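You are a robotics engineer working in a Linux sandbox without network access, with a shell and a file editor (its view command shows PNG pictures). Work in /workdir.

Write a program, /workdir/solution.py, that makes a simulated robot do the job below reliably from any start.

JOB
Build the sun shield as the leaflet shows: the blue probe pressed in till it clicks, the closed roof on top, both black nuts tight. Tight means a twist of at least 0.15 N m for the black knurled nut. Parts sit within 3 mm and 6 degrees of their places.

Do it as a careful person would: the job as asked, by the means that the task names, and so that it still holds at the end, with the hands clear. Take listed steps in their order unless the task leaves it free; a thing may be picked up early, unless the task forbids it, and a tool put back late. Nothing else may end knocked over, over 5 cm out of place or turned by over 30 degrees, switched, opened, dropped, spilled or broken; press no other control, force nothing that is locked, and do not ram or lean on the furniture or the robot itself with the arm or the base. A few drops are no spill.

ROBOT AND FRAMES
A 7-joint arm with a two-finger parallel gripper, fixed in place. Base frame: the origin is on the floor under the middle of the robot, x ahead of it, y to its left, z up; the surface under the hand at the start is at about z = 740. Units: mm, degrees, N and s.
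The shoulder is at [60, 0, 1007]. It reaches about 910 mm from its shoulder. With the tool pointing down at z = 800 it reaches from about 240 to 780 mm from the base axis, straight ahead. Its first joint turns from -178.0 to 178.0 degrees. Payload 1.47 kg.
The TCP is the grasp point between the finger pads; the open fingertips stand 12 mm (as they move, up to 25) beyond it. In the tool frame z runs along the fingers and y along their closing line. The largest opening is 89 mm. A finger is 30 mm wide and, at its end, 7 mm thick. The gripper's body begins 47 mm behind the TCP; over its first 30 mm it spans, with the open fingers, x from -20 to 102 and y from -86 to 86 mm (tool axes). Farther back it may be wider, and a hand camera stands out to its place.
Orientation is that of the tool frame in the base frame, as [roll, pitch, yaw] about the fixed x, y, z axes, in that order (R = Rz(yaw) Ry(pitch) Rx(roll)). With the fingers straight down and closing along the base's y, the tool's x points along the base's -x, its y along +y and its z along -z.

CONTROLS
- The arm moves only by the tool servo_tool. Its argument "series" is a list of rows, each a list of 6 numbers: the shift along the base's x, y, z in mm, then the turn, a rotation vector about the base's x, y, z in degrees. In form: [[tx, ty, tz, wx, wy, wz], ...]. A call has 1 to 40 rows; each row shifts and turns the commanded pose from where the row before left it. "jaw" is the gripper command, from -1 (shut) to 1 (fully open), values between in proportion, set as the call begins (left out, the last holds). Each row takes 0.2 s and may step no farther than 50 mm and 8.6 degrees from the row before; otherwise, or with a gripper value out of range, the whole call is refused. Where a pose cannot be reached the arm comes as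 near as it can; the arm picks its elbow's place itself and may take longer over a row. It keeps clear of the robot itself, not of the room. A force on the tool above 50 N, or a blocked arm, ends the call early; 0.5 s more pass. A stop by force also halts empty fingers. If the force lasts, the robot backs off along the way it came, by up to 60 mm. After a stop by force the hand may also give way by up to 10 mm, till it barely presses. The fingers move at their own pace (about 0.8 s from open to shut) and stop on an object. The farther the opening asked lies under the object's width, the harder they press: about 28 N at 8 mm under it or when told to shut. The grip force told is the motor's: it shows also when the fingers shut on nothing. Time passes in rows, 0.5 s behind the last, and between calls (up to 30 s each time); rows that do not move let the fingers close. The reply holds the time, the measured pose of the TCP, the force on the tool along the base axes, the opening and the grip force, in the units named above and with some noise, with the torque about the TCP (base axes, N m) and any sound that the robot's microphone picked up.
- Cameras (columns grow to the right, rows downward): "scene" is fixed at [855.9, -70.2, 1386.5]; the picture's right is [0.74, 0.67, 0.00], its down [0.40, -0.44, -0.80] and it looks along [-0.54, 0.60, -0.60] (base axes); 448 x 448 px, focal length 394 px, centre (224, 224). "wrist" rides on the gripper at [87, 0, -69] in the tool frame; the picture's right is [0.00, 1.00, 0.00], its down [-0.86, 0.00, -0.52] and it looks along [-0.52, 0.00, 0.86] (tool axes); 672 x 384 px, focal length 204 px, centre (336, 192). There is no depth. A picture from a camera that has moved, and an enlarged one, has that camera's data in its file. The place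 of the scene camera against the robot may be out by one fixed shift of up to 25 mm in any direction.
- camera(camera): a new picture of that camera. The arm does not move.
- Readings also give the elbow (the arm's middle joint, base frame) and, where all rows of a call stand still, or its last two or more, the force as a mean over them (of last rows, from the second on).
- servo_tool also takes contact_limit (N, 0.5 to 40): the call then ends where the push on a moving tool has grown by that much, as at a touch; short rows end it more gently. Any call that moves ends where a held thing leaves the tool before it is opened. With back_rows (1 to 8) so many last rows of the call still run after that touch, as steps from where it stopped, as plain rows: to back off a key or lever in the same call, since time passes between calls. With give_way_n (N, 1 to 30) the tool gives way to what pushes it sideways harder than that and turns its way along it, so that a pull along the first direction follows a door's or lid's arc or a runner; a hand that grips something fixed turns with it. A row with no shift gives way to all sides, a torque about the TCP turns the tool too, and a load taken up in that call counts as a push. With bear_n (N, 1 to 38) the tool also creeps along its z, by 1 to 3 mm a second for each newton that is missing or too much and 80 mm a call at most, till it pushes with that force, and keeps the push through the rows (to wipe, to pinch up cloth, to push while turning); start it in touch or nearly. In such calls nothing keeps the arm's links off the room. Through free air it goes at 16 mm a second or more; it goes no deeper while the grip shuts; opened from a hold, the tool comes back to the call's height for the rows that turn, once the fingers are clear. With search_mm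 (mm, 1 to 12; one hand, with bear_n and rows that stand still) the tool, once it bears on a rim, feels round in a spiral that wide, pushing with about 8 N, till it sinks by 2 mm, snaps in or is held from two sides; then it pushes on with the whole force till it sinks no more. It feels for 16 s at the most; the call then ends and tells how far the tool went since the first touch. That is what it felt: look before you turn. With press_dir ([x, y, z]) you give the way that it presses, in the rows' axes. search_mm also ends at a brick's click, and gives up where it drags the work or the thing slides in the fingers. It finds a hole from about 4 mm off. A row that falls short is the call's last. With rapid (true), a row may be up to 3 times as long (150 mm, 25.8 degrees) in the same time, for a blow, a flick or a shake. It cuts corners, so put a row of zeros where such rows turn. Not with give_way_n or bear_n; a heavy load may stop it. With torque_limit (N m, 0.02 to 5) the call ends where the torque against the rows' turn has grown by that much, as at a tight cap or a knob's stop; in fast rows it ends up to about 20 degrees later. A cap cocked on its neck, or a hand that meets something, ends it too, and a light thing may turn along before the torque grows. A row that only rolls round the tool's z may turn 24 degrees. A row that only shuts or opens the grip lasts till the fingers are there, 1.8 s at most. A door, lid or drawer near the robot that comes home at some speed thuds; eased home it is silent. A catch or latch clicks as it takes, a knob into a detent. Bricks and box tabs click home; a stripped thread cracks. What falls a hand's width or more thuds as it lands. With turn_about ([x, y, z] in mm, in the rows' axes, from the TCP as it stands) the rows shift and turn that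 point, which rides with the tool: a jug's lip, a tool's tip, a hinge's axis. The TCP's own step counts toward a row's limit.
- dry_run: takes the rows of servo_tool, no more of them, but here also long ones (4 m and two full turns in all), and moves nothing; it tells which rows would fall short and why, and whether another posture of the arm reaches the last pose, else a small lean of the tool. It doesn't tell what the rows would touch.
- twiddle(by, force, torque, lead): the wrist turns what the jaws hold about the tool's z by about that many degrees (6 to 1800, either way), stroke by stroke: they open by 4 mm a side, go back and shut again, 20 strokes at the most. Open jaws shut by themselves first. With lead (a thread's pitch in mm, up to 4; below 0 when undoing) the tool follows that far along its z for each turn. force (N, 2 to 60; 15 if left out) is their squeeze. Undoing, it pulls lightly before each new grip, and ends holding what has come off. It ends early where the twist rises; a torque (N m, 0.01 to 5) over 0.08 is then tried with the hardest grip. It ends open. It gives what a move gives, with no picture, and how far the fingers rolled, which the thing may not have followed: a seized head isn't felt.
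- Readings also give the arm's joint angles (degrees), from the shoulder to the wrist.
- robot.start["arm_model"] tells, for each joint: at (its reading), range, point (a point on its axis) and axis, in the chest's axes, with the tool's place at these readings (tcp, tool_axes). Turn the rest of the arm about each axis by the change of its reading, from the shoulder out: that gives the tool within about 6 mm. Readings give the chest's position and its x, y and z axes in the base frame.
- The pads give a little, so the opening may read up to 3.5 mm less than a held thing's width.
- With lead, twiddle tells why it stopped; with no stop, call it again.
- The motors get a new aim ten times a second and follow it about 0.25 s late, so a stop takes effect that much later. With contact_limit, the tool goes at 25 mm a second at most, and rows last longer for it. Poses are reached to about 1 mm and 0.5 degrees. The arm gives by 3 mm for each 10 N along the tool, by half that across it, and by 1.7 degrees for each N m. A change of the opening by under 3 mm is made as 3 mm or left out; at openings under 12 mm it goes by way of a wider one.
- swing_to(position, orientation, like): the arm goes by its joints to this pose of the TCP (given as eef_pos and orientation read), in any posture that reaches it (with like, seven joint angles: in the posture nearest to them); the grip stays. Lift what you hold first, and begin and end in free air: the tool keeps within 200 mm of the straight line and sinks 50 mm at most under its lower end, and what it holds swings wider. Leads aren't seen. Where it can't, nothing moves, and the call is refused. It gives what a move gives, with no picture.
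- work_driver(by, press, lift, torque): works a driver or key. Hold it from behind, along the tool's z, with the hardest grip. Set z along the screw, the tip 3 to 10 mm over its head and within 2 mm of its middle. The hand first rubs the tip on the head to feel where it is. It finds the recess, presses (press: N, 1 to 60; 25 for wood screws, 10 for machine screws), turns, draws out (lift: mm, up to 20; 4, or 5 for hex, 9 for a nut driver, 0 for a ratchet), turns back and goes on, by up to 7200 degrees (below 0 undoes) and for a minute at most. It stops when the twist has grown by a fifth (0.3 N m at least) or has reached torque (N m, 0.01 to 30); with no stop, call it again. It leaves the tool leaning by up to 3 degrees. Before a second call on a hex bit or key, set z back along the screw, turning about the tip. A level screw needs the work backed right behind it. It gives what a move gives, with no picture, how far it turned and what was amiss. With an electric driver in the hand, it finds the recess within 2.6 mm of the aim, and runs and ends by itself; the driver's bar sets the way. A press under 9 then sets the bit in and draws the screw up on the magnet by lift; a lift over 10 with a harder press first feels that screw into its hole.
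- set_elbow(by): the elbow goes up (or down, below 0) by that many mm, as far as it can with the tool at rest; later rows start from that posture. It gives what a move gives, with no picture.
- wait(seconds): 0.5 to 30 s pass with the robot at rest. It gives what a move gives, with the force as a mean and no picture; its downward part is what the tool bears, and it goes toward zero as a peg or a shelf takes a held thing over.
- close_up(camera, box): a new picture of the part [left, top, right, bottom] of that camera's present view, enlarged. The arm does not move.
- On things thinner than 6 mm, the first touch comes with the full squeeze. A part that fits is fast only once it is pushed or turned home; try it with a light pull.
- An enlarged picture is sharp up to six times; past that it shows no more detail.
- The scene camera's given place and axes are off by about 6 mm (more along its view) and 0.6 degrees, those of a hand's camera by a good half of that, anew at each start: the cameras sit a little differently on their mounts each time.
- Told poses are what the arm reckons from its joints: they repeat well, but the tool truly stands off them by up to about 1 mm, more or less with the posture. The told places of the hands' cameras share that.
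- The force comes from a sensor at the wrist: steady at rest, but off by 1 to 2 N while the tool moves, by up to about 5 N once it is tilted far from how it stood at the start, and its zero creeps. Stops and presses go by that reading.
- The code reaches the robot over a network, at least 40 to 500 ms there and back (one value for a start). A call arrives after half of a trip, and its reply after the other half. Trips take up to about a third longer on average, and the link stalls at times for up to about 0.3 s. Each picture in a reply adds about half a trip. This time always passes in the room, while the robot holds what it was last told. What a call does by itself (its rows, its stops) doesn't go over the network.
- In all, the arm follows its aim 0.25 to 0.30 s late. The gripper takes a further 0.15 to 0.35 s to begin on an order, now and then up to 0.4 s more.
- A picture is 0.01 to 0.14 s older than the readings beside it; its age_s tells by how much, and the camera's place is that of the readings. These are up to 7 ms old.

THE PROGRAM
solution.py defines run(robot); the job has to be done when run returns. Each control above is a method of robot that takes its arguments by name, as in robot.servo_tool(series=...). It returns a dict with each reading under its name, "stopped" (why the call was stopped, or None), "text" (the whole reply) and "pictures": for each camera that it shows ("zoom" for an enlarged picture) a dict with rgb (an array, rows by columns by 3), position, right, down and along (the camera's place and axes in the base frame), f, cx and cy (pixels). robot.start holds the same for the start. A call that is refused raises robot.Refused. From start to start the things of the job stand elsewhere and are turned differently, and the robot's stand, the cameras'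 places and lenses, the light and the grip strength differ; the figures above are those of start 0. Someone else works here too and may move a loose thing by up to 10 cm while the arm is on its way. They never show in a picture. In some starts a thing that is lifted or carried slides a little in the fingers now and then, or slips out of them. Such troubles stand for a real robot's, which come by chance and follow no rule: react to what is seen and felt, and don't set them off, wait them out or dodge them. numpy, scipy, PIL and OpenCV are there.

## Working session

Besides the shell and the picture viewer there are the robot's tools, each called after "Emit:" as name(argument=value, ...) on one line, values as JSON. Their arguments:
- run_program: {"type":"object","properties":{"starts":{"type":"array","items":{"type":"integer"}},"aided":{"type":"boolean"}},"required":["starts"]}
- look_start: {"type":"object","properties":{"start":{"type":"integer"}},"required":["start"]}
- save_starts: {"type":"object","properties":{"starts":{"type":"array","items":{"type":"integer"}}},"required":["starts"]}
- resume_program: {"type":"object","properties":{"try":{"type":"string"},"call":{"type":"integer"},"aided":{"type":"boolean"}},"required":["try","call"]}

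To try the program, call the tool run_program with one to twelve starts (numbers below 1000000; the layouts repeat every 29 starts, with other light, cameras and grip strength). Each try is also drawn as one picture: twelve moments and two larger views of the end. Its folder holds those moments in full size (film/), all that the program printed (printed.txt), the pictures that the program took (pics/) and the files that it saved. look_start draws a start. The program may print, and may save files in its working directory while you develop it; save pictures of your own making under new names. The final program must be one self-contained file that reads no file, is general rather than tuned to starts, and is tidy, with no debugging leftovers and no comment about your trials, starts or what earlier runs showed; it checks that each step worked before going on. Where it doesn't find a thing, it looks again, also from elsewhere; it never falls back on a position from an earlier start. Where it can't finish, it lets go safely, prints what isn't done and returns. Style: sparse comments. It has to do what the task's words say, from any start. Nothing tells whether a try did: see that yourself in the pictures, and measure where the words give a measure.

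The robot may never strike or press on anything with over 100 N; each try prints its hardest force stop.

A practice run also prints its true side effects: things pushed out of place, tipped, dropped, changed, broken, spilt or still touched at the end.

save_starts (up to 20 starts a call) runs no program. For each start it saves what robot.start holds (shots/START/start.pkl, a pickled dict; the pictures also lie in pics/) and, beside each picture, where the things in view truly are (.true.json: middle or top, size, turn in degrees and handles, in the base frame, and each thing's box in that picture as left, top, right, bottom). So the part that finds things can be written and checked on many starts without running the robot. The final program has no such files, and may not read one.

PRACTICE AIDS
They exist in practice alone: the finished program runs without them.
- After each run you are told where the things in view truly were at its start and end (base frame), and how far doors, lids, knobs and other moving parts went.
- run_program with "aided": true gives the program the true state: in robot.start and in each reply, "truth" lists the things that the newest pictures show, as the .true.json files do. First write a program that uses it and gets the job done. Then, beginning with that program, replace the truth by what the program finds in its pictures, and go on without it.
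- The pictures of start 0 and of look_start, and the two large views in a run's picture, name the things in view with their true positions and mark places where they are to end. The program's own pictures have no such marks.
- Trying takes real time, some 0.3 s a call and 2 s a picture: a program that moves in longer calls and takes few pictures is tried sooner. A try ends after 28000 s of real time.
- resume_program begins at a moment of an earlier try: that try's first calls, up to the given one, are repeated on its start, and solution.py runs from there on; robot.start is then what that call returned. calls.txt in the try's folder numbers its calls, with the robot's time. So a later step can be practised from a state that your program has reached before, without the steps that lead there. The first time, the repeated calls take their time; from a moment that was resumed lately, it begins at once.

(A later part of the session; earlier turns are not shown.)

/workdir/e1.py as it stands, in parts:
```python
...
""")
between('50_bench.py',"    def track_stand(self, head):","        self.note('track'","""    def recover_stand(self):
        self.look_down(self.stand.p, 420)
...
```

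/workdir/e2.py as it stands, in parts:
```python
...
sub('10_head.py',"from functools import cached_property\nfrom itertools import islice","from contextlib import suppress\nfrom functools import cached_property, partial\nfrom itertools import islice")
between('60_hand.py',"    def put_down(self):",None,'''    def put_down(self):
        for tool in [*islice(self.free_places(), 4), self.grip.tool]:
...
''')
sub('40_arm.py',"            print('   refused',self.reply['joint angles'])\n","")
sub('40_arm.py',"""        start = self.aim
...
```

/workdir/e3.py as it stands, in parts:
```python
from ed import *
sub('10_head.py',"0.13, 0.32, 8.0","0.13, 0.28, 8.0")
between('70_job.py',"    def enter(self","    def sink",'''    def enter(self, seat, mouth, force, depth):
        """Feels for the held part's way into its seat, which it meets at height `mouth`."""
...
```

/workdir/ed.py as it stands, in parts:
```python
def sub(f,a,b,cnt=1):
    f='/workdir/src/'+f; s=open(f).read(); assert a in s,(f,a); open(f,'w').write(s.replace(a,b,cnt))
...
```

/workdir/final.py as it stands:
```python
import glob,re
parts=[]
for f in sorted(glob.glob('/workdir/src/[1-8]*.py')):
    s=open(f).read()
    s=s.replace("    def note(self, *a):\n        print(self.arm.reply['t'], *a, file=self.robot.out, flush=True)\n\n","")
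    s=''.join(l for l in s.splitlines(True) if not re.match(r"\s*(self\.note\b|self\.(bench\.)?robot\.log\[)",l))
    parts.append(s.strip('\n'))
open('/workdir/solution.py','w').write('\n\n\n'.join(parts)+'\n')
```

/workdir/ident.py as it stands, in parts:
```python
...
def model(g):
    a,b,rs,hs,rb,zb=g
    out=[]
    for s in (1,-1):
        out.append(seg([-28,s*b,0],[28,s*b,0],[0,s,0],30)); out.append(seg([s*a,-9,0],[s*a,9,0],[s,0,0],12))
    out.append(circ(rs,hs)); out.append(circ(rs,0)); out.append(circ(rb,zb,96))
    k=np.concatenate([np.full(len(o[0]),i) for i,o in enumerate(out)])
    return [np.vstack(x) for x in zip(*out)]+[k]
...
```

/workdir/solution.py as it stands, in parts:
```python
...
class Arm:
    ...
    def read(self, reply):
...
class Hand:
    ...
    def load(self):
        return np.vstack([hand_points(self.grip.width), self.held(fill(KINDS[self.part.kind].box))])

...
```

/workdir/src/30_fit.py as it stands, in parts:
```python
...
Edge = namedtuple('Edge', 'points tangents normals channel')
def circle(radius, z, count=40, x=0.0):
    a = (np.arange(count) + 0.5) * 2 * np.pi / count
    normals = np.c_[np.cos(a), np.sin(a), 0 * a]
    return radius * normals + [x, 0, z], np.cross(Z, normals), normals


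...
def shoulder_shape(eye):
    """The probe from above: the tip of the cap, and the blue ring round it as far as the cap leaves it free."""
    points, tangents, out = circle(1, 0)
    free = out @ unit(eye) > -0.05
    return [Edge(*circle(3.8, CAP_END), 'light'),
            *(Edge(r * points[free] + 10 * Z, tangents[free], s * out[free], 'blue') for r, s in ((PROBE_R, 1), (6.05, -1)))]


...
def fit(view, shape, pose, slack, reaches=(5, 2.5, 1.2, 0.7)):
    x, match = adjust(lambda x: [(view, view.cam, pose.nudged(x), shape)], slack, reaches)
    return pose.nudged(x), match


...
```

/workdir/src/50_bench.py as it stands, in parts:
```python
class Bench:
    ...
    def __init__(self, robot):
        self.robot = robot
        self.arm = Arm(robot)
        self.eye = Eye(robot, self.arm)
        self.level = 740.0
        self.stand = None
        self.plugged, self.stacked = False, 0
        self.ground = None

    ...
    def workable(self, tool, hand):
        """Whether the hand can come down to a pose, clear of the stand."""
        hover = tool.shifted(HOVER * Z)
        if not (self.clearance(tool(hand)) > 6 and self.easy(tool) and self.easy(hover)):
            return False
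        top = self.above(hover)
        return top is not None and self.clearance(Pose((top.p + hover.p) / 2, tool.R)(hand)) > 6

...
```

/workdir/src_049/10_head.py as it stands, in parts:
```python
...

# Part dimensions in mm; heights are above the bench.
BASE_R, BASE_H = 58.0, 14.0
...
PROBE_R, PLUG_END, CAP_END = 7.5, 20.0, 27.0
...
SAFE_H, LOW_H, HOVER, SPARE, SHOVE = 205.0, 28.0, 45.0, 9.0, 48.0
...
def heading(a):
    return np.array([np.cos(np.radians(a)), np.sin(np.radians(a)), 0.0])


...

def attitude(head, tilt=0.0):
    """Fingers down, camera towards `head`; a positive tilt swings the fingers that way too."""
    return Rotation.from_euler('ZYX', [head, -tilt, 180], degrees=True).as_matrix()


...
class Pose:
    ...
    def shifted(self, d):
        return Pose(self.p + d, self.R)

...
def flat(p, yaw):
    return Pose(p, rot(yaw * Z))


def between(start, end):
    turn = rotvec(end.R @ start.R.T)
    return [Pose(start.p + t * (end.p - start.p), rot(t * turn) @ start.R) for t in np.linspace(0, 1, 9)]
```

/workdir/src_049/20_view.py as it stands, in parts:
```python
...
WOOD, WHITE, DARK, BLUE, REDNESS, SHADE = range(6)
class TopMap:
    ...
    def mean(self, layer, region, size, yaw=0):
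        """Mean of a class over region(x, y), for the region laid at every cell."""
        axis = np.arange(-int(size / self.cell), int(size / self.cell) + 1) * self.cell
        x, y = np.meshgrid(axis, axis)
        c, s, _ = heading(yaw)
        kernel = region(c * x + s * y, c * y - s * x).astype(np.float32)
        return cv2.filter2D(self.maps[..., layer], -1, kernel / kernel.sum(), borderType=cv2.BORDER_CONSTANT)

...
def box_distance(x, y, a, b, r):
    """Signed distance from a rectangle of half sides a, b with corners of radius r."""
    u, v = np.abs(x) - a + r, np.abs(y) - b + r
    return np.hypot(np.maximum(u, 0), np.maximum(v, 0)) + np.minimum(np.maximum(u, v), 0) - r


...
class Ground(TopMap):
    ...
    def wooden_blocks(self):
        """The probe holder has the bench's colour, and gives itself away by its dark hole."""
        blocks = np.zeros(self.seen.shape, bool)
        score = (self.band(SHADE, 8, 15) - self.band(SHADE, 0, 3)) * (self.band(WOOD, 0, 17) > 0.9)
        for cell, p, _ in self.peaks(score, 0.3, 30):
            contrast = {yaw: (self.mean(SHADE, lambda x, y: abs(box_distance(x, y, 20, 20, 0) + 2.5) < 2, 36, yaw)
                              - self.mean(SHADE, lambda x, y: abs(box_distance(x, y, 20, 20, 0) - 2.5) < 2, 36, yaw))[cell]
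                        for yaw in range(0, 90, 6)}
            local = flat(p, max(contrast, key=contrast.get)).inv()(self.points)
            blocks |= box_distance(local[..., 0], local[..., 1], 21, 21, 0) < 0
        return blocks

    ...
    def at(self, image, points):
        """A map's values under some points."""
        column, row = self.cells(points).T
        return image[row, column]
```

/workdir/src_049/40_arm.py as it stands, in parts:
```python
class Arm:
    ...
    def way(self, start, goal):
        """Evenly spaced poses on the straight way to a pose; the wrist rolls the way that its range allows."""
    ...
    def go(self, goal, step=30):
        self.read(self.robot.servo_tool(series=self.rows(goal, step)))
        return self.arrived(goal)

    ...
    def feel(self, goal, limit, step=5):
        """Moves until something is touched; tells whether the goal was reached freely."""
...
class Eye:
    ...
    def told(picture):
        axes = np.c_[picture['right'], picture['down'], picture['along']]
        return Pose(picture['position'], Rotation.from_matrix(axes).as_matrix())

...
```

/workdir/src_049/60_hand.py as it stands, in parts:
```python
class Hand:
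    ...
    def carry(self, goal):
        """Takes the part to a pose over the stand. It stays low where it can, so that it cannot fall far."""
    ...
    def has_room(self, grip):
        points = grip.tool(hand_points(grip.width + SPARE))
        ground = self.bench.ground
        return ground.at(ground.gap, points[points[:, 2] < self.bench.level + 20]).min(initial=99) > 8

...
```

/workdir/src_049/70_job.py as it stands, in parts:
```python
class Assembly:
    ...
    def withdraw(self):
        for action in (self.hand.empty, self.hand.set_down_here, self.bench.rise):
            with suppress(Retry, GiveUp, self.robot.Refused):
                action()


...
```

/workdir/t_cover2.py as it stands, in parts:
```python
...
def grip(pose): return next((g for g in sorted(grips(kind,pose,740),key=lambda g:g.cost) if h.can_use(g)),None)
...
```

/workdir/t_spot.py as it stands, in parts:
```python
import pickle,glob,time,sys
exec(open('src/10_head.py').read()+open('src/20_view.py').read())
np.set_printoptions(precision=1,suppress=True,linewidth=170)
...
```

```bash
cd /workdir && awk 'length>120{print FNR": "$0}' solution.py; cat > lint.py <<'E'
import ast,collections,builtins,re
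src=open('solution.py').read(); t=ast.parse(src)
words=collections.Counter(re.findall(r'[A-Za-z_]\w*',src))
for n in ast.walk(t):
    if isinstance(n,(ast.FunctionDef,ast.ClassDef)) and words[n.name]<2 and not n.name.startswith('__'): print('unused def',n.name)
    if isinstance(n,(ast.Import,ast.ImportFrom)):
        for a in n.names:
            if words[a.asname or a.name]<2: print('unused import',a.name)
    if isinstance(n,ast.FunctionDef):
        st={x.id for x in ast.walk(n) if isinstance(x,ast.Name) and isinstance(x.ctx,ast.Store)}|{a.arg for a in n.args.args}
        ld={x.id for x in ast.walk(n) if isinstance(x,ast.Name) and isinstance(x.ctx,ast.Load)}
        u=st-ld-{'_','self'}
        if u: print('unused local',n.name,u)
    if isinstance(n,ast.Attribute) and isinstance(n.ctx,ast.Store):
        if not any(isinstance(x,ast.Attribute) and x.attr==n.attr and isinstance(x.ctx,ast.Load) for x in ast.walk(t)): print('attr never read',n.attr)
for n in t.body:
    if isinstance(n,ast.Assign):
        for x in ast.walk(n):
            if isinstance(x,ast.Name) and isinstance(x.ctx,ast.Store) and words[x.id]<2: print('unused const',x.id)
E
python3 lint.py; python3 - <<'E'
import pickle,glob,numpy as np
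o=set()
for f in sorted(glob.glob('/workdir/shots/*/start.pkl')):
    s=pickle.load(open(f,'rb')); o.add((int(f.split('/')[-2])%29,tuple(np.round(s['eef_pos'],-1)),round(s['chest position'][2])))
for x in sorted(o): print(x)
E
```

```text
225:     on_side = np.max([top.mean(DARK, lambda x, y: (abs(x) < 10) & (abs(y) < 4.5), 12, yaw) for yaw in range(0, 180, 30)], 0)
268:         """Maps the distance to the bench's edge (shore), to clutter (gap), to either (room) and to bare bench (inland)."""
270:             return self.cell * cv2.distanceTransform(np.pad(mask, 1, constant_values=border), cv2.DIST_L2, 5)[1:-1, 1:-1]
290:                               - self.mean(SHADE, lambda x, y: abs(box_distance(x, y, 20, 20, 0) - 2.5) < 2, 36, yaw))[cell]
409:             *(Edge(r * points[free] + 10 * Z, tangents[free], s * out[free], 'blue') for r, s in ((PROBE_R, 1), (6.05, -1)))]
560:         self.home = Pose(np.array(model['tcp']) + chest, Rotation.from_matrix(np.array(model['tool_axes']).T).as_matrix())
610:             self.read(self.robot.swing_to(position=goal.p.tolist(), orientation=orientation.tolist(), like=angles.tolist()))
623:         return [Pose(start.p + t * (goal.p - start.p), Rotation.from_euler('ZYX', first + t * turn, degrees=True).as_matrix())
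628:         return all(self.feel(pose, limit, 12) if limit else self.go(pose, 12) for pose in self.way(self.aim, goal)[5::6])
694:         """Pushes down by `depth`, or to `force` or a click. A load bends the arm sideways, so it is steered straight."""
1142:         """Yields where the shut fingertips may start, the way to open bench, and whether they lie on top of the part."""
1145:         room = {a: ground.at(ground.room, place + np.outer([1, 2], SHOVE * heading(a))).min() for a in range(0, 360, 15)}
1191:             if height is not None and not arm.feel(grip.tool.shifted(height * Z), 5, 4) and arm.tool.p[2] > grip.tool.p[2] + 1.5:
1332:                 if ground.at(ground.room, carry(body)).min() > 15 and self.has_room(grip) and bench.workable(grip.tool, hand):
1525:         pose, match = max((fit(view, nut_shape, guess.shifted(lift * Z), [0.7, 0.7, 3, 0.5, 0.5, 0.1]) for lift in lifts),
unused def run
unused local choose_grip {'cost'}
unused local carry {'risk'}
(0, (np.float64(150.0), np.float64(480.0), np.float64(1090.0)), 1007)
(1, (np.float64(380.0), np.float64(160.0), np.float64(990.0)), 1007)
(2, (np.float64(470.0), np.float64(250.0), np.float64(1090.0)), 1007)
(3, (np.float64(450.0), np.float64(290.0), np.float64(990.0)), 1007)
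(4, (np.float64(410.0), np.float64(210.0), np.float64(1040.0)), 1007)
(5, (np.float64(410.0), np.float64(70.0), np.float64(1090.0)), 1007)
(6, (np.float64(190.0), np.float64(380.0), np.float64(1040.0)), 1007)
(7, (np.float64(330.0), np.float64(160.0), np.float64(1010.0)), 1007)
(8, (np.float64(30.0), np.float64(510.0), np.float64(1050.0)), 1007)
(9, (np.float64(370.0), np.float64(170.0), np.float64(1000.0)), 1007)
(10, (np.float64(240.0), np.float64(430.0), np.float64(1080.0)), 1007)
(11, (np.float64(230.0), np.float64(280.0), np.float64(1040.0)), 1007)
```

```bash
cd /workdir && python3 - <<'E'
from ed import *
sub('10_head.py','''# Part dimensions in mm;''','''ROUGH_LEVEL = 740.0  # of the bench, until it is measured

# Part dimensions in mm;''')
sub('50_bench.py','self.level = 740.0','self.level = ROUGH_LEVEL')
sub('20_view.py','''    on_side = np.max([top.mean(DARK, lambda x, y: (abs(x) < 10) & (abs(y) < 4.5), 12, yaw) for yaw in range(0, 180, 30)], 0)''',
'''    on_side = np.max([top.mean(DARK, lambda x, y: (abs(x) < 10) & (abs(y) < 4.5), 12, yaw)
                      for yaw in range(0, 180, 30)], 0)''')
sub('20_view.py','''"""Maps the distance to the bench's edge (shore), to clutter (gap), to either (room) and to bare bench (inland)."""''',
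'''"""Maps the distance to the bench's edge (shore), clutter (gap), either (room) and bare bench (inland)."""''')
sub('20_view.py','''            return self.cell * cv2.distanceTransform(np.pad(mask, 1, constant_values=border), cv2.DIST_L2, 5)[1:-1, 1:-1]''',
'''            framed = np.pad(mask, 1, constant_values=border)
            return self.cell * cv2.distanceTransform(framed, cv2.DIST_L2, 5)[1:-1, 1:-1]''')
sub('20_view.py','''        blocks = np.zeros(self.seen.shape, bool)
''','''        def frame(offset, yaw):
            return self.mean(SHADE, lambda x, y: abs(box_distance(x, y, 20, 20, 0) - offset) < 2, 36, yaw)

        blocks = np.zeros(self.seen.shape, bool)
''')
between('20_view.py','''            contrast = {yaw: (self.mean(SHADE''','''            local = flat(p, max(contrast''','''            contrast = {yaw: (frame(-2.5, yaw) - frame(2.5, yaw))[cell] for yaw in range(0, 90, 6)}
''')
sub('30_fit.py','''    return [Edge(*circle(3.8, CAP_END), 'light'),
            *(Edge(r * points[free] + 10 * Z, tangents[free], s * out[free], 'blue') for r, s in ((PROBE_R, 1), (6.05, -1)))]''',
'''    ring = [Edge(r * points[free] + 10 * Z, tangents[free], s * out[free], 'blue')
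            for r, s in ((PROBE_R, 1), (6.05, -1))]
    return [Edge(*circle(3.8, CAP_END), 'light'), *ring]''')
sub('40_arm.py','''        self.home = Pose(np.array(model['tcp']) + chest, Rotation.from_matrix(np.array(model['tool_axes']).T).as_matrix())''',
'''        self.home = Pose(np.array(model['tcp']) + chest, squared_up(model['tool_axes']))''')
sub('10_head.py','''def attitude(head''','''def squared_up(axes):
    """The rotation whose columns are nearest to three given axes."""
    return Rotation.from_matrix(np.transpose(axes)).as_matrix()


def attitude(head''')
sub('40_arm.py','''        axes = np.c_[picture['right'], picture['down'], picture['along']]
        return Pose(picture['position'], Rotation.from_matrix(axes).as_matrix())''',
'''        return Pose(picture['position'], squared_up([picture['right'], picture['down'], picture['along']]))''')
sub('40_arm.py','''            self.read(self.robot.swing_to(position=goal.p.tolist(), orientation=orientation.tolist(), like=angles.tolist()))''',
'''            self.read(self.robot.swing_to(position=goal.p.tolist(), orientation=orientation.tolist(),
                                          like=angles.tolist()))''')
sub('40_arm.py','''        return [Pose(start.p + t * (goal.p - start.p), Rotation.from_euler('ZYX', first + t * turn, degrees=True).as_matrix())
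                for t''','''        return [Pose(start.p + t * (goal.p - start.p),
                     Rotation.from_euler('ZYX', first + t * turn, degrees=True).as_matrix())
                for t''')
sub('40_arm.py','''        return all(self.feel(pose, limit, 12) if limit else self.go(pose, 12) for pose in self.way(self.aim, goal)[5::6])''',
'''        legs = self.way(self.aim, goal)[5::6]
        return all(self.feel(pose, limit, 12) if limit else self.go(pose, 12) for pose in legs)''')
sub('40_arm.py','''"""Pushes down by `depth`, or to `force` or a click. A load bends the arm sideways, so it is steered straight."""''',
'''"""Pushes down by `depth`, or to `force` or a click, steering against the arm's sideways bending."""''')
sub('60_hand.py','''"""Yields where the shut fingertips may start, the way to open bench, and whether they lie on top of the part."""''',
'''"""Yields where the shut fingertips may start, the way to open bench, and whether they rest on the part."""''')
sub('60_hand.py','''        room = {a: ground.at(ground.room, place + np.outer([1, 2], SHOVE * heading(a))).min() for a in range(0, 360, 15)}''',
'''        room = {a: ground.at(ground.room, place + np.outer([1, 2], SHOVE * heading(a))).min()
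                for a in range(0, 360, 15)}''')
sub('60_hand.py','''            if height is not None and not arm.feel(grip.tool.shifted(height * Z), 5, 4) and arm.tool.p[2] > grip.tool.p[2] + 1.5:
                raise''','''            touched = height is not None and not arm.feel(grip.tool.shifted(height * Z), 5, 4)
            if touched and arm.tool.p[2] > grip.tool.p[2] + 1.5:
                raise''')
sub('60_hand.py','''                if ground.at(ground.room, carry(body)).min() > 15 and self.has_room(grip) and bench.workable(grip.tool, hand):''',
'''                roomy = ground.at(ground.room, carry(body)).min() > 15 and self.has_room(grip)
                if roomy and bench.workable(grip.tool, hand):''')
sub('70_job.py','''        pose, match = max((fit(view, nut_shape, guess.shifted(lift * Z), [0.7, 0.7, 3, 0.5, 0.5, 0.1]) for lift in lifts),
                          key=lambda result: result[1])''','''        fits = [fit(view, nut_shape, guess.shifted(lift * Z), [0.7, 0.7, 3, 0.5, 0.5, 0.1]) for lift in lifts]
        pose, match = max(fits, key=lambda result: result[1])''')
sub('70_job.py','''with suppress(Retry, GiveUp, self.robot.Refused):''','''with suppress(Retry, GiveUp, ValueError, self.robot.Refused):''')
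s=open('final.py').read()
s=s.replace("    parts.append","    s=s.replace('for cost, grip in sorted','for _, grip in sorted').replace('for stage, top, end, risk in sorted','for stage, top, end, _ in sorted')\n    parts.append")
open('final.py','w').write(s)
E
python3 final.py && python3 -m py_compile solution.py && python3 lint.py; awk 'length>120{print FNR": "$0}' solution.py; grep -n -B1 -A1 "^\s*$" solution.py | grep -c XX; python3 - <<'E'
s=open('/workdir/solution.py').read()
import re
print('triple blanks',len(re.findall(r'\n\n\n\n',s)), 'indent double blanks',len(re.findall(r'\n\n\n +\S',s)), 'top single', re.findall(r'[^\n]\n\n?(?:def|class|@)[^\n]*',s))
E
diff <(cat src_049/[1-8]*.py) <(cat src/[1-8]*.py) | head -150
```

```text
unused def run
0
triple blanks 0 indent double blanks 0 top single ['e\ndef hand_points(opening):']
14a15,16
> ROUGH_LEVEL = 740.0  # of the bench, until it is measured
> 
68a71,75
> def squared_up(axes):
>     """The rotation whose columns are nearest to three given axes."""
>     return Rotation.from_matrix(np.transpose(axes)).as_matrix()
> 
> 
225c232,233
<     on_side = np.max([top.mean(DARK, lambda x, y: (abs(x) < 10) & (abs(y) < 4.5), 12, yaw) for yaw in range(0, 180, 30)], 0)
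---
>     on_side = np.max([top.mean(DARK, lambda x, y: (abs(x) < 10) & (abs(y) < 4.5), 12, yaw)
>                       for yaw in range(0, 180, 30)], 0)
268c276
<         """Maps the distance to the bench's edge (shore), to clutter (gap), to either (room) and to bare bench (inland)."""
---
>         """Maps the distance to the bench's edge (shore), clutter (gap), either (room) and bare bench (inland)."""
270c278,279
<             return self.cell * cv2.distanceTransform(np.pad(mask, 1, constant_values=border), cv2.DIST_L2, 5)[1:-1, 1:-1]
---
>             framed = np.pad(mask, 1, constant_values=border)
>             return self.cell * cv2.distanceTransform(framed, cv2.DIST_L2, 5)[1:-1, 1:-1]
285a295,297
>         def frame(offset, yaw):
>             return self.mean(SHADE, lambda x, y: abs(box_distance(x, y, 20, 20, 0) - offset) < 2, 36, yaw)
> 
289,291c301
<             contrast = {yaw: (self.mean(SHADE, lambda x, y: abs(box_distance(x, y, 20, 20, 0) + 2.5) < 2, 36, yaw)
<                               - self.mean(SHADE, lambda x, y: abs(box_distance(x, y, 20, 20, 0) - 2.5) < 2, 36, yaw))[cell]
<                         for yaw in range(0, 90, 6)}
---
>             contrast = {yaw: (frame(-2.5, yaw) - frame(2.5, yaw))[cell] for yaw in range(0, 90, 6)}
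378a389,392
> def outline_shape(eye):
>     return [rim(sides(46.05, 28, 16, 9), 50, 0, eye, 'light'), rim(sides(41.4, 23.4, 13, 14), 90, 50, eye, 'light')]
> 
> 
383,384c397,398
<     return [rim(sides(46.05, 28, 16, 9), 50, 0, eye, 'light'), rim(sides(41.4, 23.4, 13, 14), 90, 50, eye, 'light'),
<             rim(sides(46.05, 28, 16, 0), 0, -90, eye, 'grey'), bore(2.43, SHELL_H, ROD_X), bore(2.43, SHELL_H, -ROD_X)]
---
>     return [*outline_shape(eye), rim(sides(46.05, 28, 16, 0), 0, -90, eye, 'grey'),
>             bore(2.43, SHELL_H, ROD_X), bore(2.43, SHELL_H, -ROD_X)]
404,405c418,420
<     return [Edge(*circle(3.8, CAP_END), 'light'),
<             *(Edge(r * points[free] + 10 * Z, tangents[free], s * out[free], 'blue') for r, s in ((PROBE_R, 1), (6.05, -1)))]
---
>     ring = [Edge(r * points[free] + 10 * Z, tangents[free], s * out[free], 'blue')
>             for r, s in ((PROBE_R, 1), (6.05, -1))]
>     return [Edge(*circle(3.8, CAP_END), 'light'), *ring]
556c571
<         self.home = Pose(np.array(model['tcp']) + chest, Rotation.from_matrix(np.array(model['tool_axes']).T).as_matrix())
---
>         self.home = Pose(np.array(model['tcp']) + chest, squared_up(model['tool_axes']))
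606c621,622
<             self.read(self.robot.swing_to(position=goal.p.tolist(), orientation=orientation.tolist(), like=angles.tolist()))
---
>             self.read(self.robot.swing_to(position=goal.p.tolist(), orientation=orientation.tolist(),
>                                           like=angles.tolist()))
619c635,636
<         return [Pose(start.p + t * (goal.p - start.p), Rotation.from_euler('ZYX', first + t * turn, degrees=True).as_matrix())
---
>         return [Pose(start.p + t * (goal.p - start.p),
>                      Rotation.from_euler('ZYX', first + t * turn, degrees=True).as_matrix())
624c641,642
<         return all(self.feel(pose, limit, 12) if limit else self.go(pose, 12) for pose in self.way(self.aim, goal)[5::6])
---
>         legs = self.way(self.aim, goal)[5::6]
>         return all(self.feel(pose, limit, 12) if limit else self.go(pose, 12) for pose in legs)
690c708
<         """Pushes down by `depth`, or to `force` or a click. A load bends the arm sideways, so it is steered straight."""
---
>         """Pushes down by `depth`, or to `force` or a click, steering against the arm's sideways bending."""
733,734c751
<         axes = np.c_[picture['right'], picture['down'], picture['along']]
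<         return Pose(picture['position'], Rotation.from_matrix(axes).as_matrix())
---
>         return Pose(picture['position'], squared_up([picture['right'], picture['down'], picture['along']]))
863c880
<         self.level = 740.0
---
>         self.level = ROUGH_LEVEL
1035c1052
<             shape, top, play = roof_shape, self.shell_seat(self.stacked - 1), 0.6
---
>             shape, top, play = outline_shape, self.shell_seat(self.stacked - 1), 0.6
1152c1169
<         """Yields where the shut fingertips may start, the way to open bench, and whether they lie on top of the part."""
---
>         """Yields where the shut fingertips may start, the way to open bench, and whether they rest on the part."""
1155c1172,1173
<         room = {a: ground.at(ground.room, place + np.outer([1, 2], SHOVE * heading(a))).min() for a in range(0, 360, 15)}
---
>         room = {a: ground.at(ground.room, place + np.outer([1, 2], SHOVE * heading(a))).min()
>                 for a in range(0, 360, 15)}
1202c1220,1221
<             if height is not None and not arm.feel(grip.tool.shifted(height * Z), 5, 4) and arm.tool.p[2] > grip.tool.p[2] + 1.5:
---
>             touched = height is not None and not arm.feel(grip.tool.shifted(height * Z), 5, 4)
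>             if touched and arm.tool.p[2] > grip.tool.p[2] + 1.5:
1347c1366,1367
<                 if ground.at(ground.room, carry(body)).min() > 15 and self.has_room(grip) and bench.workable(grip.tool, hand):
---
>                 roomy = ground.at(ground.room, carry(body)).min() > 15 and self.has_room(grip)
>                 if roomy and bench.workable(grip.tool, hand):
1549,1550c1569,1570
<         pose, match = max((fit(view, nut_shape, guess.shifted(lift * Z), [0.7, 0.7, 3, 0.5, 0.5, 0.1]) for lift in lifts),
<                           key=lambda result: result[1])
---
>         fits = [fit(view, nut_shape, guess.shifted(lift * Z), [0.7, 0.7, 3, 0.5, 0.5, 0.1]) for lift in lifts]
>         pose, match = max(fits, key=lambda result: result[1])
1648c1668
<             with suppress(Retry, GiveUp, self.robot.Refused):
---
>             with suppress(Retry, GiveUp, ValueError, self.robot.Refused):
```

Emit:
run_program(starts=[406,410])

```text
start 406: the program ran to its end; ended at 969 s after 464 calls; force stops 0; side effects: none; picture: runs/050_start406/film.png
truly, at the start (base frame, mm): white louvre ring middle [195.0, 510.0, 749.0], turned 85.0 degrees; white louvre ring middle [402.0, 599.0, 749.0], turned 79.0 degrees; white louvre ring middle [517.0, 552.0, 749.0], turned -158.0 degrees; white shield roof middle [622.0, 389.0, 749.0], turned -67.0 degrees; blue air probe middle [417.0, 307.0, 747.0], turned 98.0 degrees; black knurled nut middle [255.0, 412.0, 747.0], turned -58.0 degrees; black knurled nut middle [504.0, 341.0, 747.0], turned 129.0 degrees
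truly, at the end (base frame, mm): white louvre ring middle [454.0, 423.0, 831.0], turned 135.0 degrees; white louvre ring middle [454.0, 423.0, 813.0], turned 135.0 degrees; white louvre ring middle [454.0, 422.0, 795.0], turned -45.0 degrees; white shield roof middle [454.0, 423.0, 849.0], turned -45.0 degrees; black knurled nut middle [432.0, 444.0, 865.0], turned -123.0 degrees; black knurled nut middle [474.0, 401.0, 865.0], turned 55.0 degrees; shield stand middle [453.0, 423.0, 805.0], turned -45.0 degrees; wooden probe holder middle [468.0, 260.0, 747.0], turned -45.0 degrees; shield leaflet middle [707.0, 684.0, 873.0], turned -42.0 degrees; scrap tray middle [364.0, 753.0, 754.0], turned -45.0 degrees
Trouble with the probe: the probe has moved.
The sun shield is built.

start 410: the program ran to its end; ended at 1028 s after 529 calls; force stops 0; side effects: none; picture: runs/050_start410/film.png
truly, at the start (base frame, mm): white louvre ring middle [154.0, 549.0, 749.0], turned 116.0 degrees; white louvre ring middle [282.0, 622.0, 749.0], turned 169.0 degrees; white louvre ring middle [312.0, 385.0, 749.0], turned -136.0 degrees; white shield roof middle [502.0, 590.0, 749.0], turned -134.0 degrees; blue air probe middle [238.0, 509.0, 747.0], turned -120.0 degrees; black knurled nut middle [349.0, 305.0, 747.0], turned 117.0 degrees; black knurled nut middle [475.0, 422.0, 747.0], turned 11.0 degrees
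truly, at the end (base frame, mm): white louvre ring middle [383.0, 494.0, 831.0], turned 136.0 degrees; white louvre ring middle [383.0, 493.0, 813.0], turned -44.0 degrees; white louvre ring middle [382.0, 493.0, 795.0], turned -44.0 degrees; white shield roof middle [383.0, 494.0, 849.0], turned -44.0 degrees; black knurled nut middle [361.0, 515.0, 865.0], turned 73.0 degrees; black knurled nut middle [404.0, 473.0, 865.0], turned -74.0 degrees; shield stand middle [382.0, 494.0, 805.0], turned -44.0 degrees; wooden probe holder middle [397.0, 331.0, 747.0], turned -45.0 degrees; scrap tray middle [293.0, 824.0, 754.0], turned -45.0 degrees; shield leaflet middle [645.0, 769.0, 873.0], turned -43.0 degrees
Trouble with the third ring: the ring has moved.
Trouble with the first nut: the nut stayed on the bench.
The sun shield is built.
```

Emit:
run_program(starts=[12,13,14,15,16,17,18,19,20,21])

```text
start 12: the program ran to its end; ended at 992 s after 449 calls; force stops 0; side effects: none; picture: runs/051_start12/film.png
truly, at the start (base frame, mm): white louvre ring middle [178.0, 391.0, 749.0], turned 147.0 degrees; white louvre ring middle [215.0, 501.0, 749.0], turned 42.0 degrees; white louvre ring middle [341.0, 570.0, 749.0], turned 160.0 degrees; white shield roof middle [269.0, 287.0, 749.0], turned 32.0 degrees; blue air probe middle [514.0, 249.0, 747.0], turned -44.0 degrees; black knurled nut middle [433.0, 296.0, 747.0], turned 142.0 degrees; black knurled nut middle [530.0, 383.0, 747.0], turned -6.0 degrees; wooden probe holder middle [362.0, 225.0, 747.0], turned -45.0 degrees; shield stand middle [348.0, 387.0, 805.0], turned -45.0 degrees
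truly, at the end (base frame, mm): white louvre ring middle [348.0, 389.0, 795.0], turned 136.0 degrees; white louvre ring middle [348.0, 389.0, 813.0], turned 136.0 degrees; white louvre ring middle [348.0, 389.0, 831.0], turned -44.0 degrees; white shield roof middle [348.0, 389.0, 849.0], turned -44.0 degrees; black knurled nut middle [369.0, 367.0, 865.0], turned 96.0 degrees; black knurled nut middle [326.0, 409.0, 865.0], turned -47.0 degrees; shield stand middle [347.0, 388.0, 805.0], turned -44.0 degrees; wooden probe holder middle [362.0, 225.0, 747.0], turned -45.0 degrees; shield leaflet middle [582.0, 624.0, 873.0], turned -45.0 degrees; scrap tray middle [258.0, 718.0, 754.0], turned -45.0 degrees
The sun shield is built.

start 13: the program ran to its end; ended at 1065 s after 510 calls; force stops 0; side effects: none; picture: runs/051_start13/film.png
truly, at the start (base frame, mm): white louvre ring middle [198.0, 519.0, 749.0], turned -17.0 degrees; white louvre ring middle [361.0, 564.0, 749.0], turned -61.0 degrees; white louvre ring middle [484.0, 570.0, 749.0], turned -38.0 degrees; white shield roof middle [620.0, 384.0, 749.0], turned -56.0 degrees; blue air probe middle [512.0, 231.0, 747.0], turned 26.0 degrees; black knurled nut middle [227.0, 430.0, 747.0], turned -139.0 degrees; black knurled nut middle [322.0, 371.0, 747.0], turned -78.0 degrees; wooden probe holder middle [468.0, 260.0, 747.0], turned -45.0 degrees; shield stand middle [454.0, 423.0, 805.0], turned -45.0 degrees
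truly, at the end (base frame, mm): white louvre ring middle [453.0, 423.0, 831.0], turned -45.0 degrees; white louvre ring middle [454.0, 424.0, 813.0], turned -45.0 degrees; white louvre ring middle [454.0, 423.0, 795.0], turned -45.0 degrees; white shield roof middle [454.0, 423.0, 849.0], turned -45.0 degrees; black knurled nut middle [432.0, 444.0, 865.0], turned 20.0 degrees; black knurled nut middle [475.0, 402.0, 865.0], turned -134.0 degrees; shield stand middle [453.0, 423.0, 805.0], turned -45.0 degrees; wooden probe holder middle [468.0, 260.0, 747.0], turned -45.0 degrees; shield leaflet middle [687.0, 680.0, 873.0], turned -45.0 degrees; scrap tray middle [364.0, 753.0, 754.0], turned -45.0 degrees
Trouble with the roof: the roof has moved.
Trouble with the second nut: it slipped out of the fingers.
The sun shield is built.

start 14: the program ran to its end; ended at 495 s after 284 calls; force stops 0; side effects: none; picture: runs/051_start14/film.png
truly, at the start (base frame, mm): white louvre ring middle [352.0, 485.0, 749.0], turned -60.0 degrees; white louvre ring middle [705.0, 361.0, 749.0], turned -124.0 degrees; white louvre ring middle [457.0, 548.0, 749.0], turned 92.0 degrees; white shield roof middle [635.0, 534.0, 749.0], turned -62.0 degrees; blue air probe middle [638.0, 407.0, 747.0], turned -121.0 degrees; black knurled nut middle [458.0, 302.0, 747.0], turned -134.0 degrees; black knurled nut middle [624.0, 327.0, 747.0], turned -106.0 degrees; wooden probe holder middle [539.0, 260.0, 747.0], turned -45.0 degrees
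truly, at the end (base frame, mm): white louvre ring middle [525.0, 423.0, 813.0], turned 135.0 degrees; white louvre ring middle [525.0, 423.0, 831.0], turned 135.0 degrees; white louvre ring middle [525.0, 423.0, 795.0], turned -45.0 degrees; white shield roof middle [635.0, 534.0, 749.0], turned -62.0 degrees; blue air probe middle [525.0, 423.0, 811.0], turned -137.0 degrees; black knurled nut middle [458.0, 302.0, 747.0], turned -134.0 degrees; black knurled nut middle [624.0, 327.0, 747.0], turned -106.0 degrees; shield stand middle [525.0, 423.0, 805.0], turned -45.0 degrees; shield leaflet middle [768.0, 693.0, 873.0], turned -45.0 degrees; wooden probe holder middle [539.0, 260.0, 747.0], turned -45.0 degrees; scrap tray middle [435.0, 753.0, 754.0], turned -45.0 degrees
Trouble with the roof: the roof lies out of reach.
Trouble with the roof: the roof lies out of reach.
Trouble with the roof: the roof lies out of reach.
Trouble with the roof: the roof lies out of reach.
Trouble with the roof: the roof lies out of reach.
Trouble with the roof: the roof lies out of reach.
Trouble with the roof: the roof lies out of reach.
Trouble with the roof: the roof lies out of reach.
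Stopped, as too many attempts failed. Not done: the roof, the first nut, the second nut.

start 15: the program ran to its end; ended at 1248 s after 648 calls; force stops 0; side effects: none; picture: runs/051_start15/film.png
truly, at the start (base frame, mm): white louvre ring middle [266.0, 502.0, 749.0], turned -48.0 degrees; white louvre ring middle [305.0, 604.0, 749.0], turned -37.0 degrees; white louvre ring middle [498.0, 703.0, 749.0], turned -5.0 degrees; white shield roof middle [378.0, 412.0, 749.0], turned 125.0 degrees; blue air probe middle [526.0, 381.0, 747.0], turned 52.0 degrees; black knurled nut middle [555.0, 345.0, 747.0], turned -115.0 degrees; black knurled nut middle [505.0, 273.0, 747.0], turned 14.0 degrees
truly, at the end (base frame, mm): white louvre ring middle [453.0, 494.0, 813.0], turned -47.0 degrees; white louvre ring middle [453.0, 494.0, 795.0], turned -46.0 degrees; white louvre ring middle [453.0, 494.0, 831.0], turned 133.0 degrees; white shield roof middle [453.0, 494.0, 849.0], turned 133.0 degrees; black knurled nut middle [473.0, 472.0, 865.0], turned -143.0 degrees; black knurled nut middle [432.0, 516.0, 865.0], turned -22.0 degrees; shield stand middle [453.0, 494.0, 805.0], turned -47.0 degrees; wooden probe holder middle [468.0, 331.0, 747.0], turned -45.0 degrees; scrap tray middle [364.0, 824.0, 754.0], turned -45.0 degrees; shield leaflet middle [711.0, 782.0, 873.0], turned -46.0 degrees
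Trouble with the third ring: the fingers missed the ring.
Trouble with the third ring: the fingers missed the ring.
Trouble with the third ring: the ring has moved.
The sun shield is built.

start 16: the program ran to its end; ended at 1114 s after 475 calls; force stops 0; side effects: none; picture: runs/051_start16/film.png
truly, at the start (base frame, mm): white louvre ring middle [291.0, 366.0, 749.0], turned -106.0 degrees; white louvre ring middle [559.0, 425.0, 749.0], turned 135.0 degrees; white louvre ring middle [448.0, 476.0, 749.0], turned 119.0 degrees; white shield roof middle [553.0, 258.0, 749.0], turned 157.0 degrees; blue air probe middle [464.0, 202.0, 747.0], turned -18.0 degrees; black knurled nut middle [376.0, 204.0, 747.0], turned -79.0 degrees; black knurled nut middle [317.0, 254.0, 747.0], turned -88.0 degrees; wooden probe holder middle [433.0, 154.0, 747.0], turned -45.0 degrees; shield stand middle [419.0, 317.0, 805.0], turned -45.0 degrees
truly, at the end (base frame, mm): white louvre ring middle [418.0, 316.0, 795.0], turned 136.0 degrees; white louvre ring middle [418.0, 317.0, 831.0], turned -44.0 degrees; white louvre ring middle [418.0, 317.0, 813.0], turned -44.0 degrees; white shield roof middle [419.0, 317.0, 849.0], turned 136.0 degrees; black knurled nut middle [397.0, 338.0, 865.0], turned -88.0 degrees; black knurled nut middle [440.0, 296.0, 865.0], turned -162.0 degrees; shield stand middle [418.0, 317.0, 805.0], turned -44.0 degrees; wooden probe holder middle [433.0, 154.0, 747.0], turned -45.0 degrees; shield leaflet middle [667.0, 587.0, 873.0], turned -45.0 degrees; scrap tray middle [329.0, 647.0, 754.0], turned -45.0 degrees
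Trouble with the second ring: it slipped out of the fingers.
Trouble with the third ring: the ring has moved.
The sun shield is built.

start 17: the program ran to its end; ended at 1115 s after 488 calls; force stops 0; side effects: none; picture: runs/051_start17/film.png
truly, at the start (base frame, mm): white louvre ring middle [225.0, 367.0, 749.0], turned -133.0 degrees; white louvre ring middle [355.0, 199.0, 749.0], turned 28.0 degrees; white louvre ring middle [217.0, 519.0, 749.0], turned 116.0 degrees; white shield roof middle [597.0, 328.0, 749.0], turned 63.0 degrees; blue air probe middle [319.0, 411.0, 747.0], turned -47.0 degrees; black knurled nut middle [494.0, 417.0, 747.0], turned 108.0 degrees; black knurled nut middle [398.0, 439.0, 747.0], turned 70.0 degrees; wooden probe holder middle [433.0, 154.0, 747.0], turned -45.0 degrees; shield stand middle [419.0, 317.0, 805.0], turned -45.0 degrees
truly, at the end (base frame, mm): white louvre ring middle [419.0, 316.0, 813.0], turned 135.0 degrees; white louvre ring middle [418.0, 316.0, 795.0], turned -45.0 degrees; white louvre ring middle [418.0, 317.0, 831.0], turned -45.0 degrees; white shield roof middle [419.0, 317.0, 849.0], turned -45.0 degrees; black knurled nut middle [397.0, 338.0, 865.0], turned 55.0 degrees; black knurled nut middle [440.0, 296.0, 865.0], turned 50.0 degrees; shield stand middle [418.0, 317.0, 805.0], turned -45.0 degrees; wooden probe holder middle [433.0, 154.0, 747.0], turned -45.0 degrees; shield leaflet middle [649.0, 561.0, 873.0], turned -44.0 degrees; scrap tray middle [329.0, 647.0, 754.0], turned -45.0 degrees
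Trouble with the second ring: the ring has moved.
The sun shield is built.

start 18: the program ran to its end; ended at 915 s after 431 calls; force stops 0; side effects: none; picture: runs/051_start18/film.png
truly, at the start (base frame, mm): white louvre ring middle [237.0, 337.0, 749.0], turned -62.0 degrees; white louvre ring middle [124.0, 463.0, 749.0], turned -136.0 degrees; white louvre ring middle [258.0, 553.0, 749.0], turned -32.0 degrees; white shield roof middle [460.0, 397.0, 749.0], turned 39.0 degrees; blue air probe middle [397.0, 583.0, 747.0], turned 154.0 degrees; black knurled nut middle [398.0, 245.0, 747.0], turned 163.0 degrees; black knurled nut middle [423.0, 485.0, 747.0], turned -105.0 degrees; shield stand middle [313.0, 423.0, 805.0], turned -45.0 degrees; wooden probe holder middle [327.0, 260.0, 747.0], turned -45.0 degrees
truly, at the end (base frame, mm): white louvre ring middle [311.0, 423.0, 795.0], turned -47.0 degrees; white louvre ring middle [311.0, 423.0, 831.0], turned -47.0 degrees; white louvre ring middle [311.0, 423.0, 813.0], turned -47.0 degrees; white shield roof middle [311.0, 423.0, 849.0], turned 133.0 degrees; black knurled nut middle [291.0, 444.0, 865.0], turned 129.0 degrees; black knurled nut middle [332.0, 401.0, 865.0], turned -160.0 degrees; shield stand middle [311.0, 423.0, 805.0], turned -47.0 degrees; wooden probe holder middle [327.0, 260.0, 747.0], turned -45.0 degrees; shield leaflet middle [548.0, 657.0, 873.0], turned -46.0 degrees; scrap tray middle [223.0, 753.0, 754.0], turned -45.0 degrees
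The sun shield is built.

start 19: the program ran to its end; ended at 1200 s after 533 calls; force stops 0; side effects: none; picture: runs/051_start19/film.png
truly, at the start (base frame, mm): white louvre ring middle [256.0, 503.0, 749.0], turned -135.0 degrees; white louvre ring middle [566.0, 467.0, 749.0], turned -79.0 degrees; white louvre ring middle [408.0, 613.0, 749.0], turned 18.0 degrees; white shield roof middle [665.0, 386.0, 749.0], turned -128.0 degrees; blue air probe middle [463.0, 127.0, 747.0], turned 48.0 degrees; black knurled nut middle [483.0, 253.0, 747.0], turned 66.0 degrees; black knurled nut middle [311.0, 319.0, 747.0], turned -66.0 degrees; shield stand middle [419.0, 387.0, 805.0], turned -45.0 degrees
truly, at the end (base frame, mm): white louvre ring middle [418.0, 389.0, 813.0], turned -47.0 degrees; white louvre ring middle [418.0, 388.0, 795.0], turned 133.0 degrees; white louvre ring middle [418.0, 389.0, 831.0], turned 133.0 degrees; white shield roof middle [418.0, 389.0, 849.0], turned -47.0 degrees; black knurled nut middle [397.0, 410.0, 865.0], turned 30.0 degrees; black knurled nut middle [438.0, 366.0, 865.0], turned 117.0 degrees; shield stand middle [417.0, 388.0, 805.0], turned -47.0 degrees; wooden probe holder middle [433.0, 225.0, 747.0], turned -45.0 degrees; shield leaflet middle [653.0, 643.0, 873.0], turned -48.0 degrees; scrap tray middle [329.0, 718.0, 754.0], turned -45.0 degrees
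Trouble with the probe: it slipped out of the fingers.
Trouble with the first ring: it slipped out of the fingers.
Trouble with the first nut: it slipped out of the fingers.
The sun shield is built.

start 20: the program ran to its end; ended at 1137 s after 533 calls; force stops 0; side effects: none; picture: runs/051_start20/film.png
truly, at the start (base frame, mm): white louvre ring middle [233.0, 464.0, 749.0], turned -21.0 degrees; white louvre ring middle [335.0, 524.0, 749.0], turned 87.0 degrees; white louvre ring middle [497.0, 556.0, 749.0], turned -138.0 degrees; white shield roof middle [660.0, 468.0, 749.0], turned 153.0 degrees; blue air probe middle [344.0, 338.0, 747.0], turned 36.0 degrees; black knurled nut middle [403.0, 275.0, 747.0], turned -68.0 degrees; black knurled nut middle [566.0, 353.0, 747.0], turned -20.0 degrees; wooden probe holder middle [468.0, 260.0, 747.0], turned -45.0 degrees
truly, at the end (base frame, mm): white louvre ring middle [454.0, 423.0, 831.0], turned -45.0 degrees; white louvre ring middle [454.0, 422.0, 813.0], turned 135.0 degrees; white louvre ring middle [454.0, 423.0, 795.0], turned -45.0 degrees; white shield roof middle [454.0, 423.0, 849.0], turned 135.0 degrees; black knurled nut middle [433.0, 444.0, 865.0], turned -130.0 degrees; black knurled nut middle [475.0, 401.0, 865.0], turned -62.0 degrees; shield stand middle [454.0, 423.0, 805.0], turned -45.0 degrees; wooden probe holder middle [468.0, 260.0, 747.0], turned -45.0 degrees; shield leaflet middle [709.0, 684.0, 873.0], turned -44.0 degrees; scrap tray middle [364.0, 753.0, 754.0], turned -45.0 degrees
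Trouble with the probe: it slipped out of the fingers.
Trouble with the first ring: it slipped out of the fingers.
Trouble with the first nut: the nut has moved.
The sun shield is built.

start 21: the program ran to its end; ended at 887 s after 434 calls; force stops 0; side effects: none; picture: runs/051_start21/film.png
truly, at the start (base frame, mm): white louvre ring middle [224.0, 421.0, 749.0], turned 26.0 degrees; white louvre ring middle [315.0, 478.0, 749.0], turned -58.0 degrees; white louvre ring middle [483.0, 556.0, 749.0], turned 70.0 degrees; white shield roof middle [571.0, 477.0, 749.0], turned -96.0 degrees; blue air probe middle [291.0, 352.0, 747.0], turned 74.0 degrees; black knurled nut middle [659.0, 380.0, 747.0], turned -179.0 degrees; black knurled nut middle [581.0, 359.0, 747.0], turned 8.0 degrees; wooden probe holder middle [433.0, 225.0, 747.0], turned -45.0 degrees; shield stand middle [419.0, 387.0, 805.0], turned -45.0 degrees
truly, at the end (base frame, mm): white louvre ring middle [418.0, 388.0, 831.0], turned 134.0 degrees; white louvre ring middle [418.0, 388.0, 795.0], turned -46.0 degrees; white louvre ring middle [418.0, 388.0, 813.0], turned 134.0 degrees; white shield roof middle [419.0, 387.0, 849.0], turned -46.0 degrees; black knurled nut middle [397.0, 409.0, 865.0], turned 146.0 degrees; black knurled nut middle [439.0, 366.0, 865.0], turned -20.0 degrees; shield stand middle [418.0, 387.0, 805.0], turned -46.0 degrees; wooden probe holder middle [433.0, 225.0, 747.0], turned -45.0 degrees; scrap tray middle [329.0, 718.0, 754.0], turned -45.0 degrees; shield leaflet middle [679.0, 667.0, 873.0], turned -44.0 degrees
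The sun shield is built.
```

View /workdir/runs/051_start14/film.png

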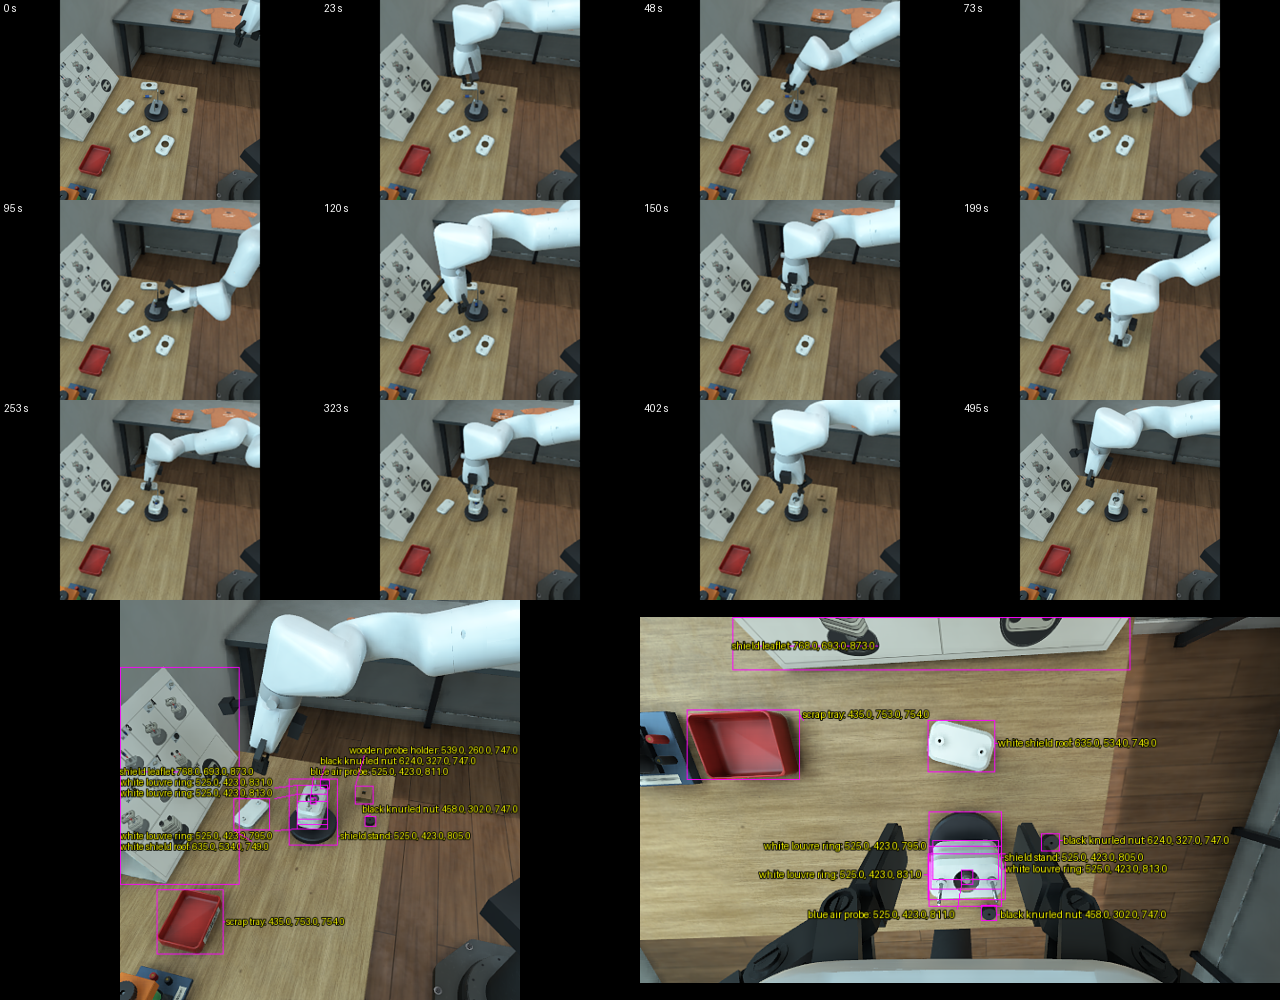

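```bash
cd /workdir && cp solution.py final_051.py && cp -r src src_051 && ls runs/051_start14 runs/051_start14/film; ls runs/051_start14/pics | tail -30; tail -30 runs/051_start14/calls.txt | cut -c1-200
```

```text
runs/051_start14:
calls.txt
film
film.png
pics
printed.txt
solution.py

runs/051_start14/film:
00_0s.png
01_23s.png
02_48s.png
03_73s.png
04_95s.png
05_120s.png
06_150s.png
07_199s.png
08_253s.png
09_323s.png
10_402s.png
11_495s.png
300_zoom.json
300_zoom.png
302_zoom.json
302_zoom.png
305_wrist.json
305_wrist.png
307_zoom.json
307_zoom.png
308_wrist.json
308_wrist.png
310_zoom.json
310_zoom.png
312_zoom.json
312_zoom.png
314_wrist.json
314_wrist.png
317_zoom.json
317_zoom.png
318_wrist.json
318_wrist.png
320_zoom.json
320_zoom.png
322_zoom.json
322_zoom.png
324_wrist.json
324_wrist.png
326_zoom.json
326_zoom.png
327_wrist.json
327_wrist.png
255 430.7 s swing_to
256 430.9 s close_up
257 431.1 s camera
258 443.8 s swing_to
259 443.9 s close_up
260 445.3 s swing_to
261 445.4 s close_up
262 448.3 s swing_to
263 448.4 s camera
264 451.0 s swing_to
265 451.1 s close_up
266 451.3 s camera
267 466.3 s swing_to
268 466.5 s close_up
269 467.9 s swing_to
270 468.0 s close_up
271 470.8 s swing_to
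272 470.9 s camera
273 473.6 s swing_to
274 473.7 s close_up
275 473.9 s camera
276 487.6 s swing_to
277 487.7 s close_up
278 489.1 s swing_to
279 489.3 s close_up
280 492.2 s swing_to
281 492.3 s camera
282 494.8 s swing_to
283 494.9 s close_up
284 495.1 s camera
```

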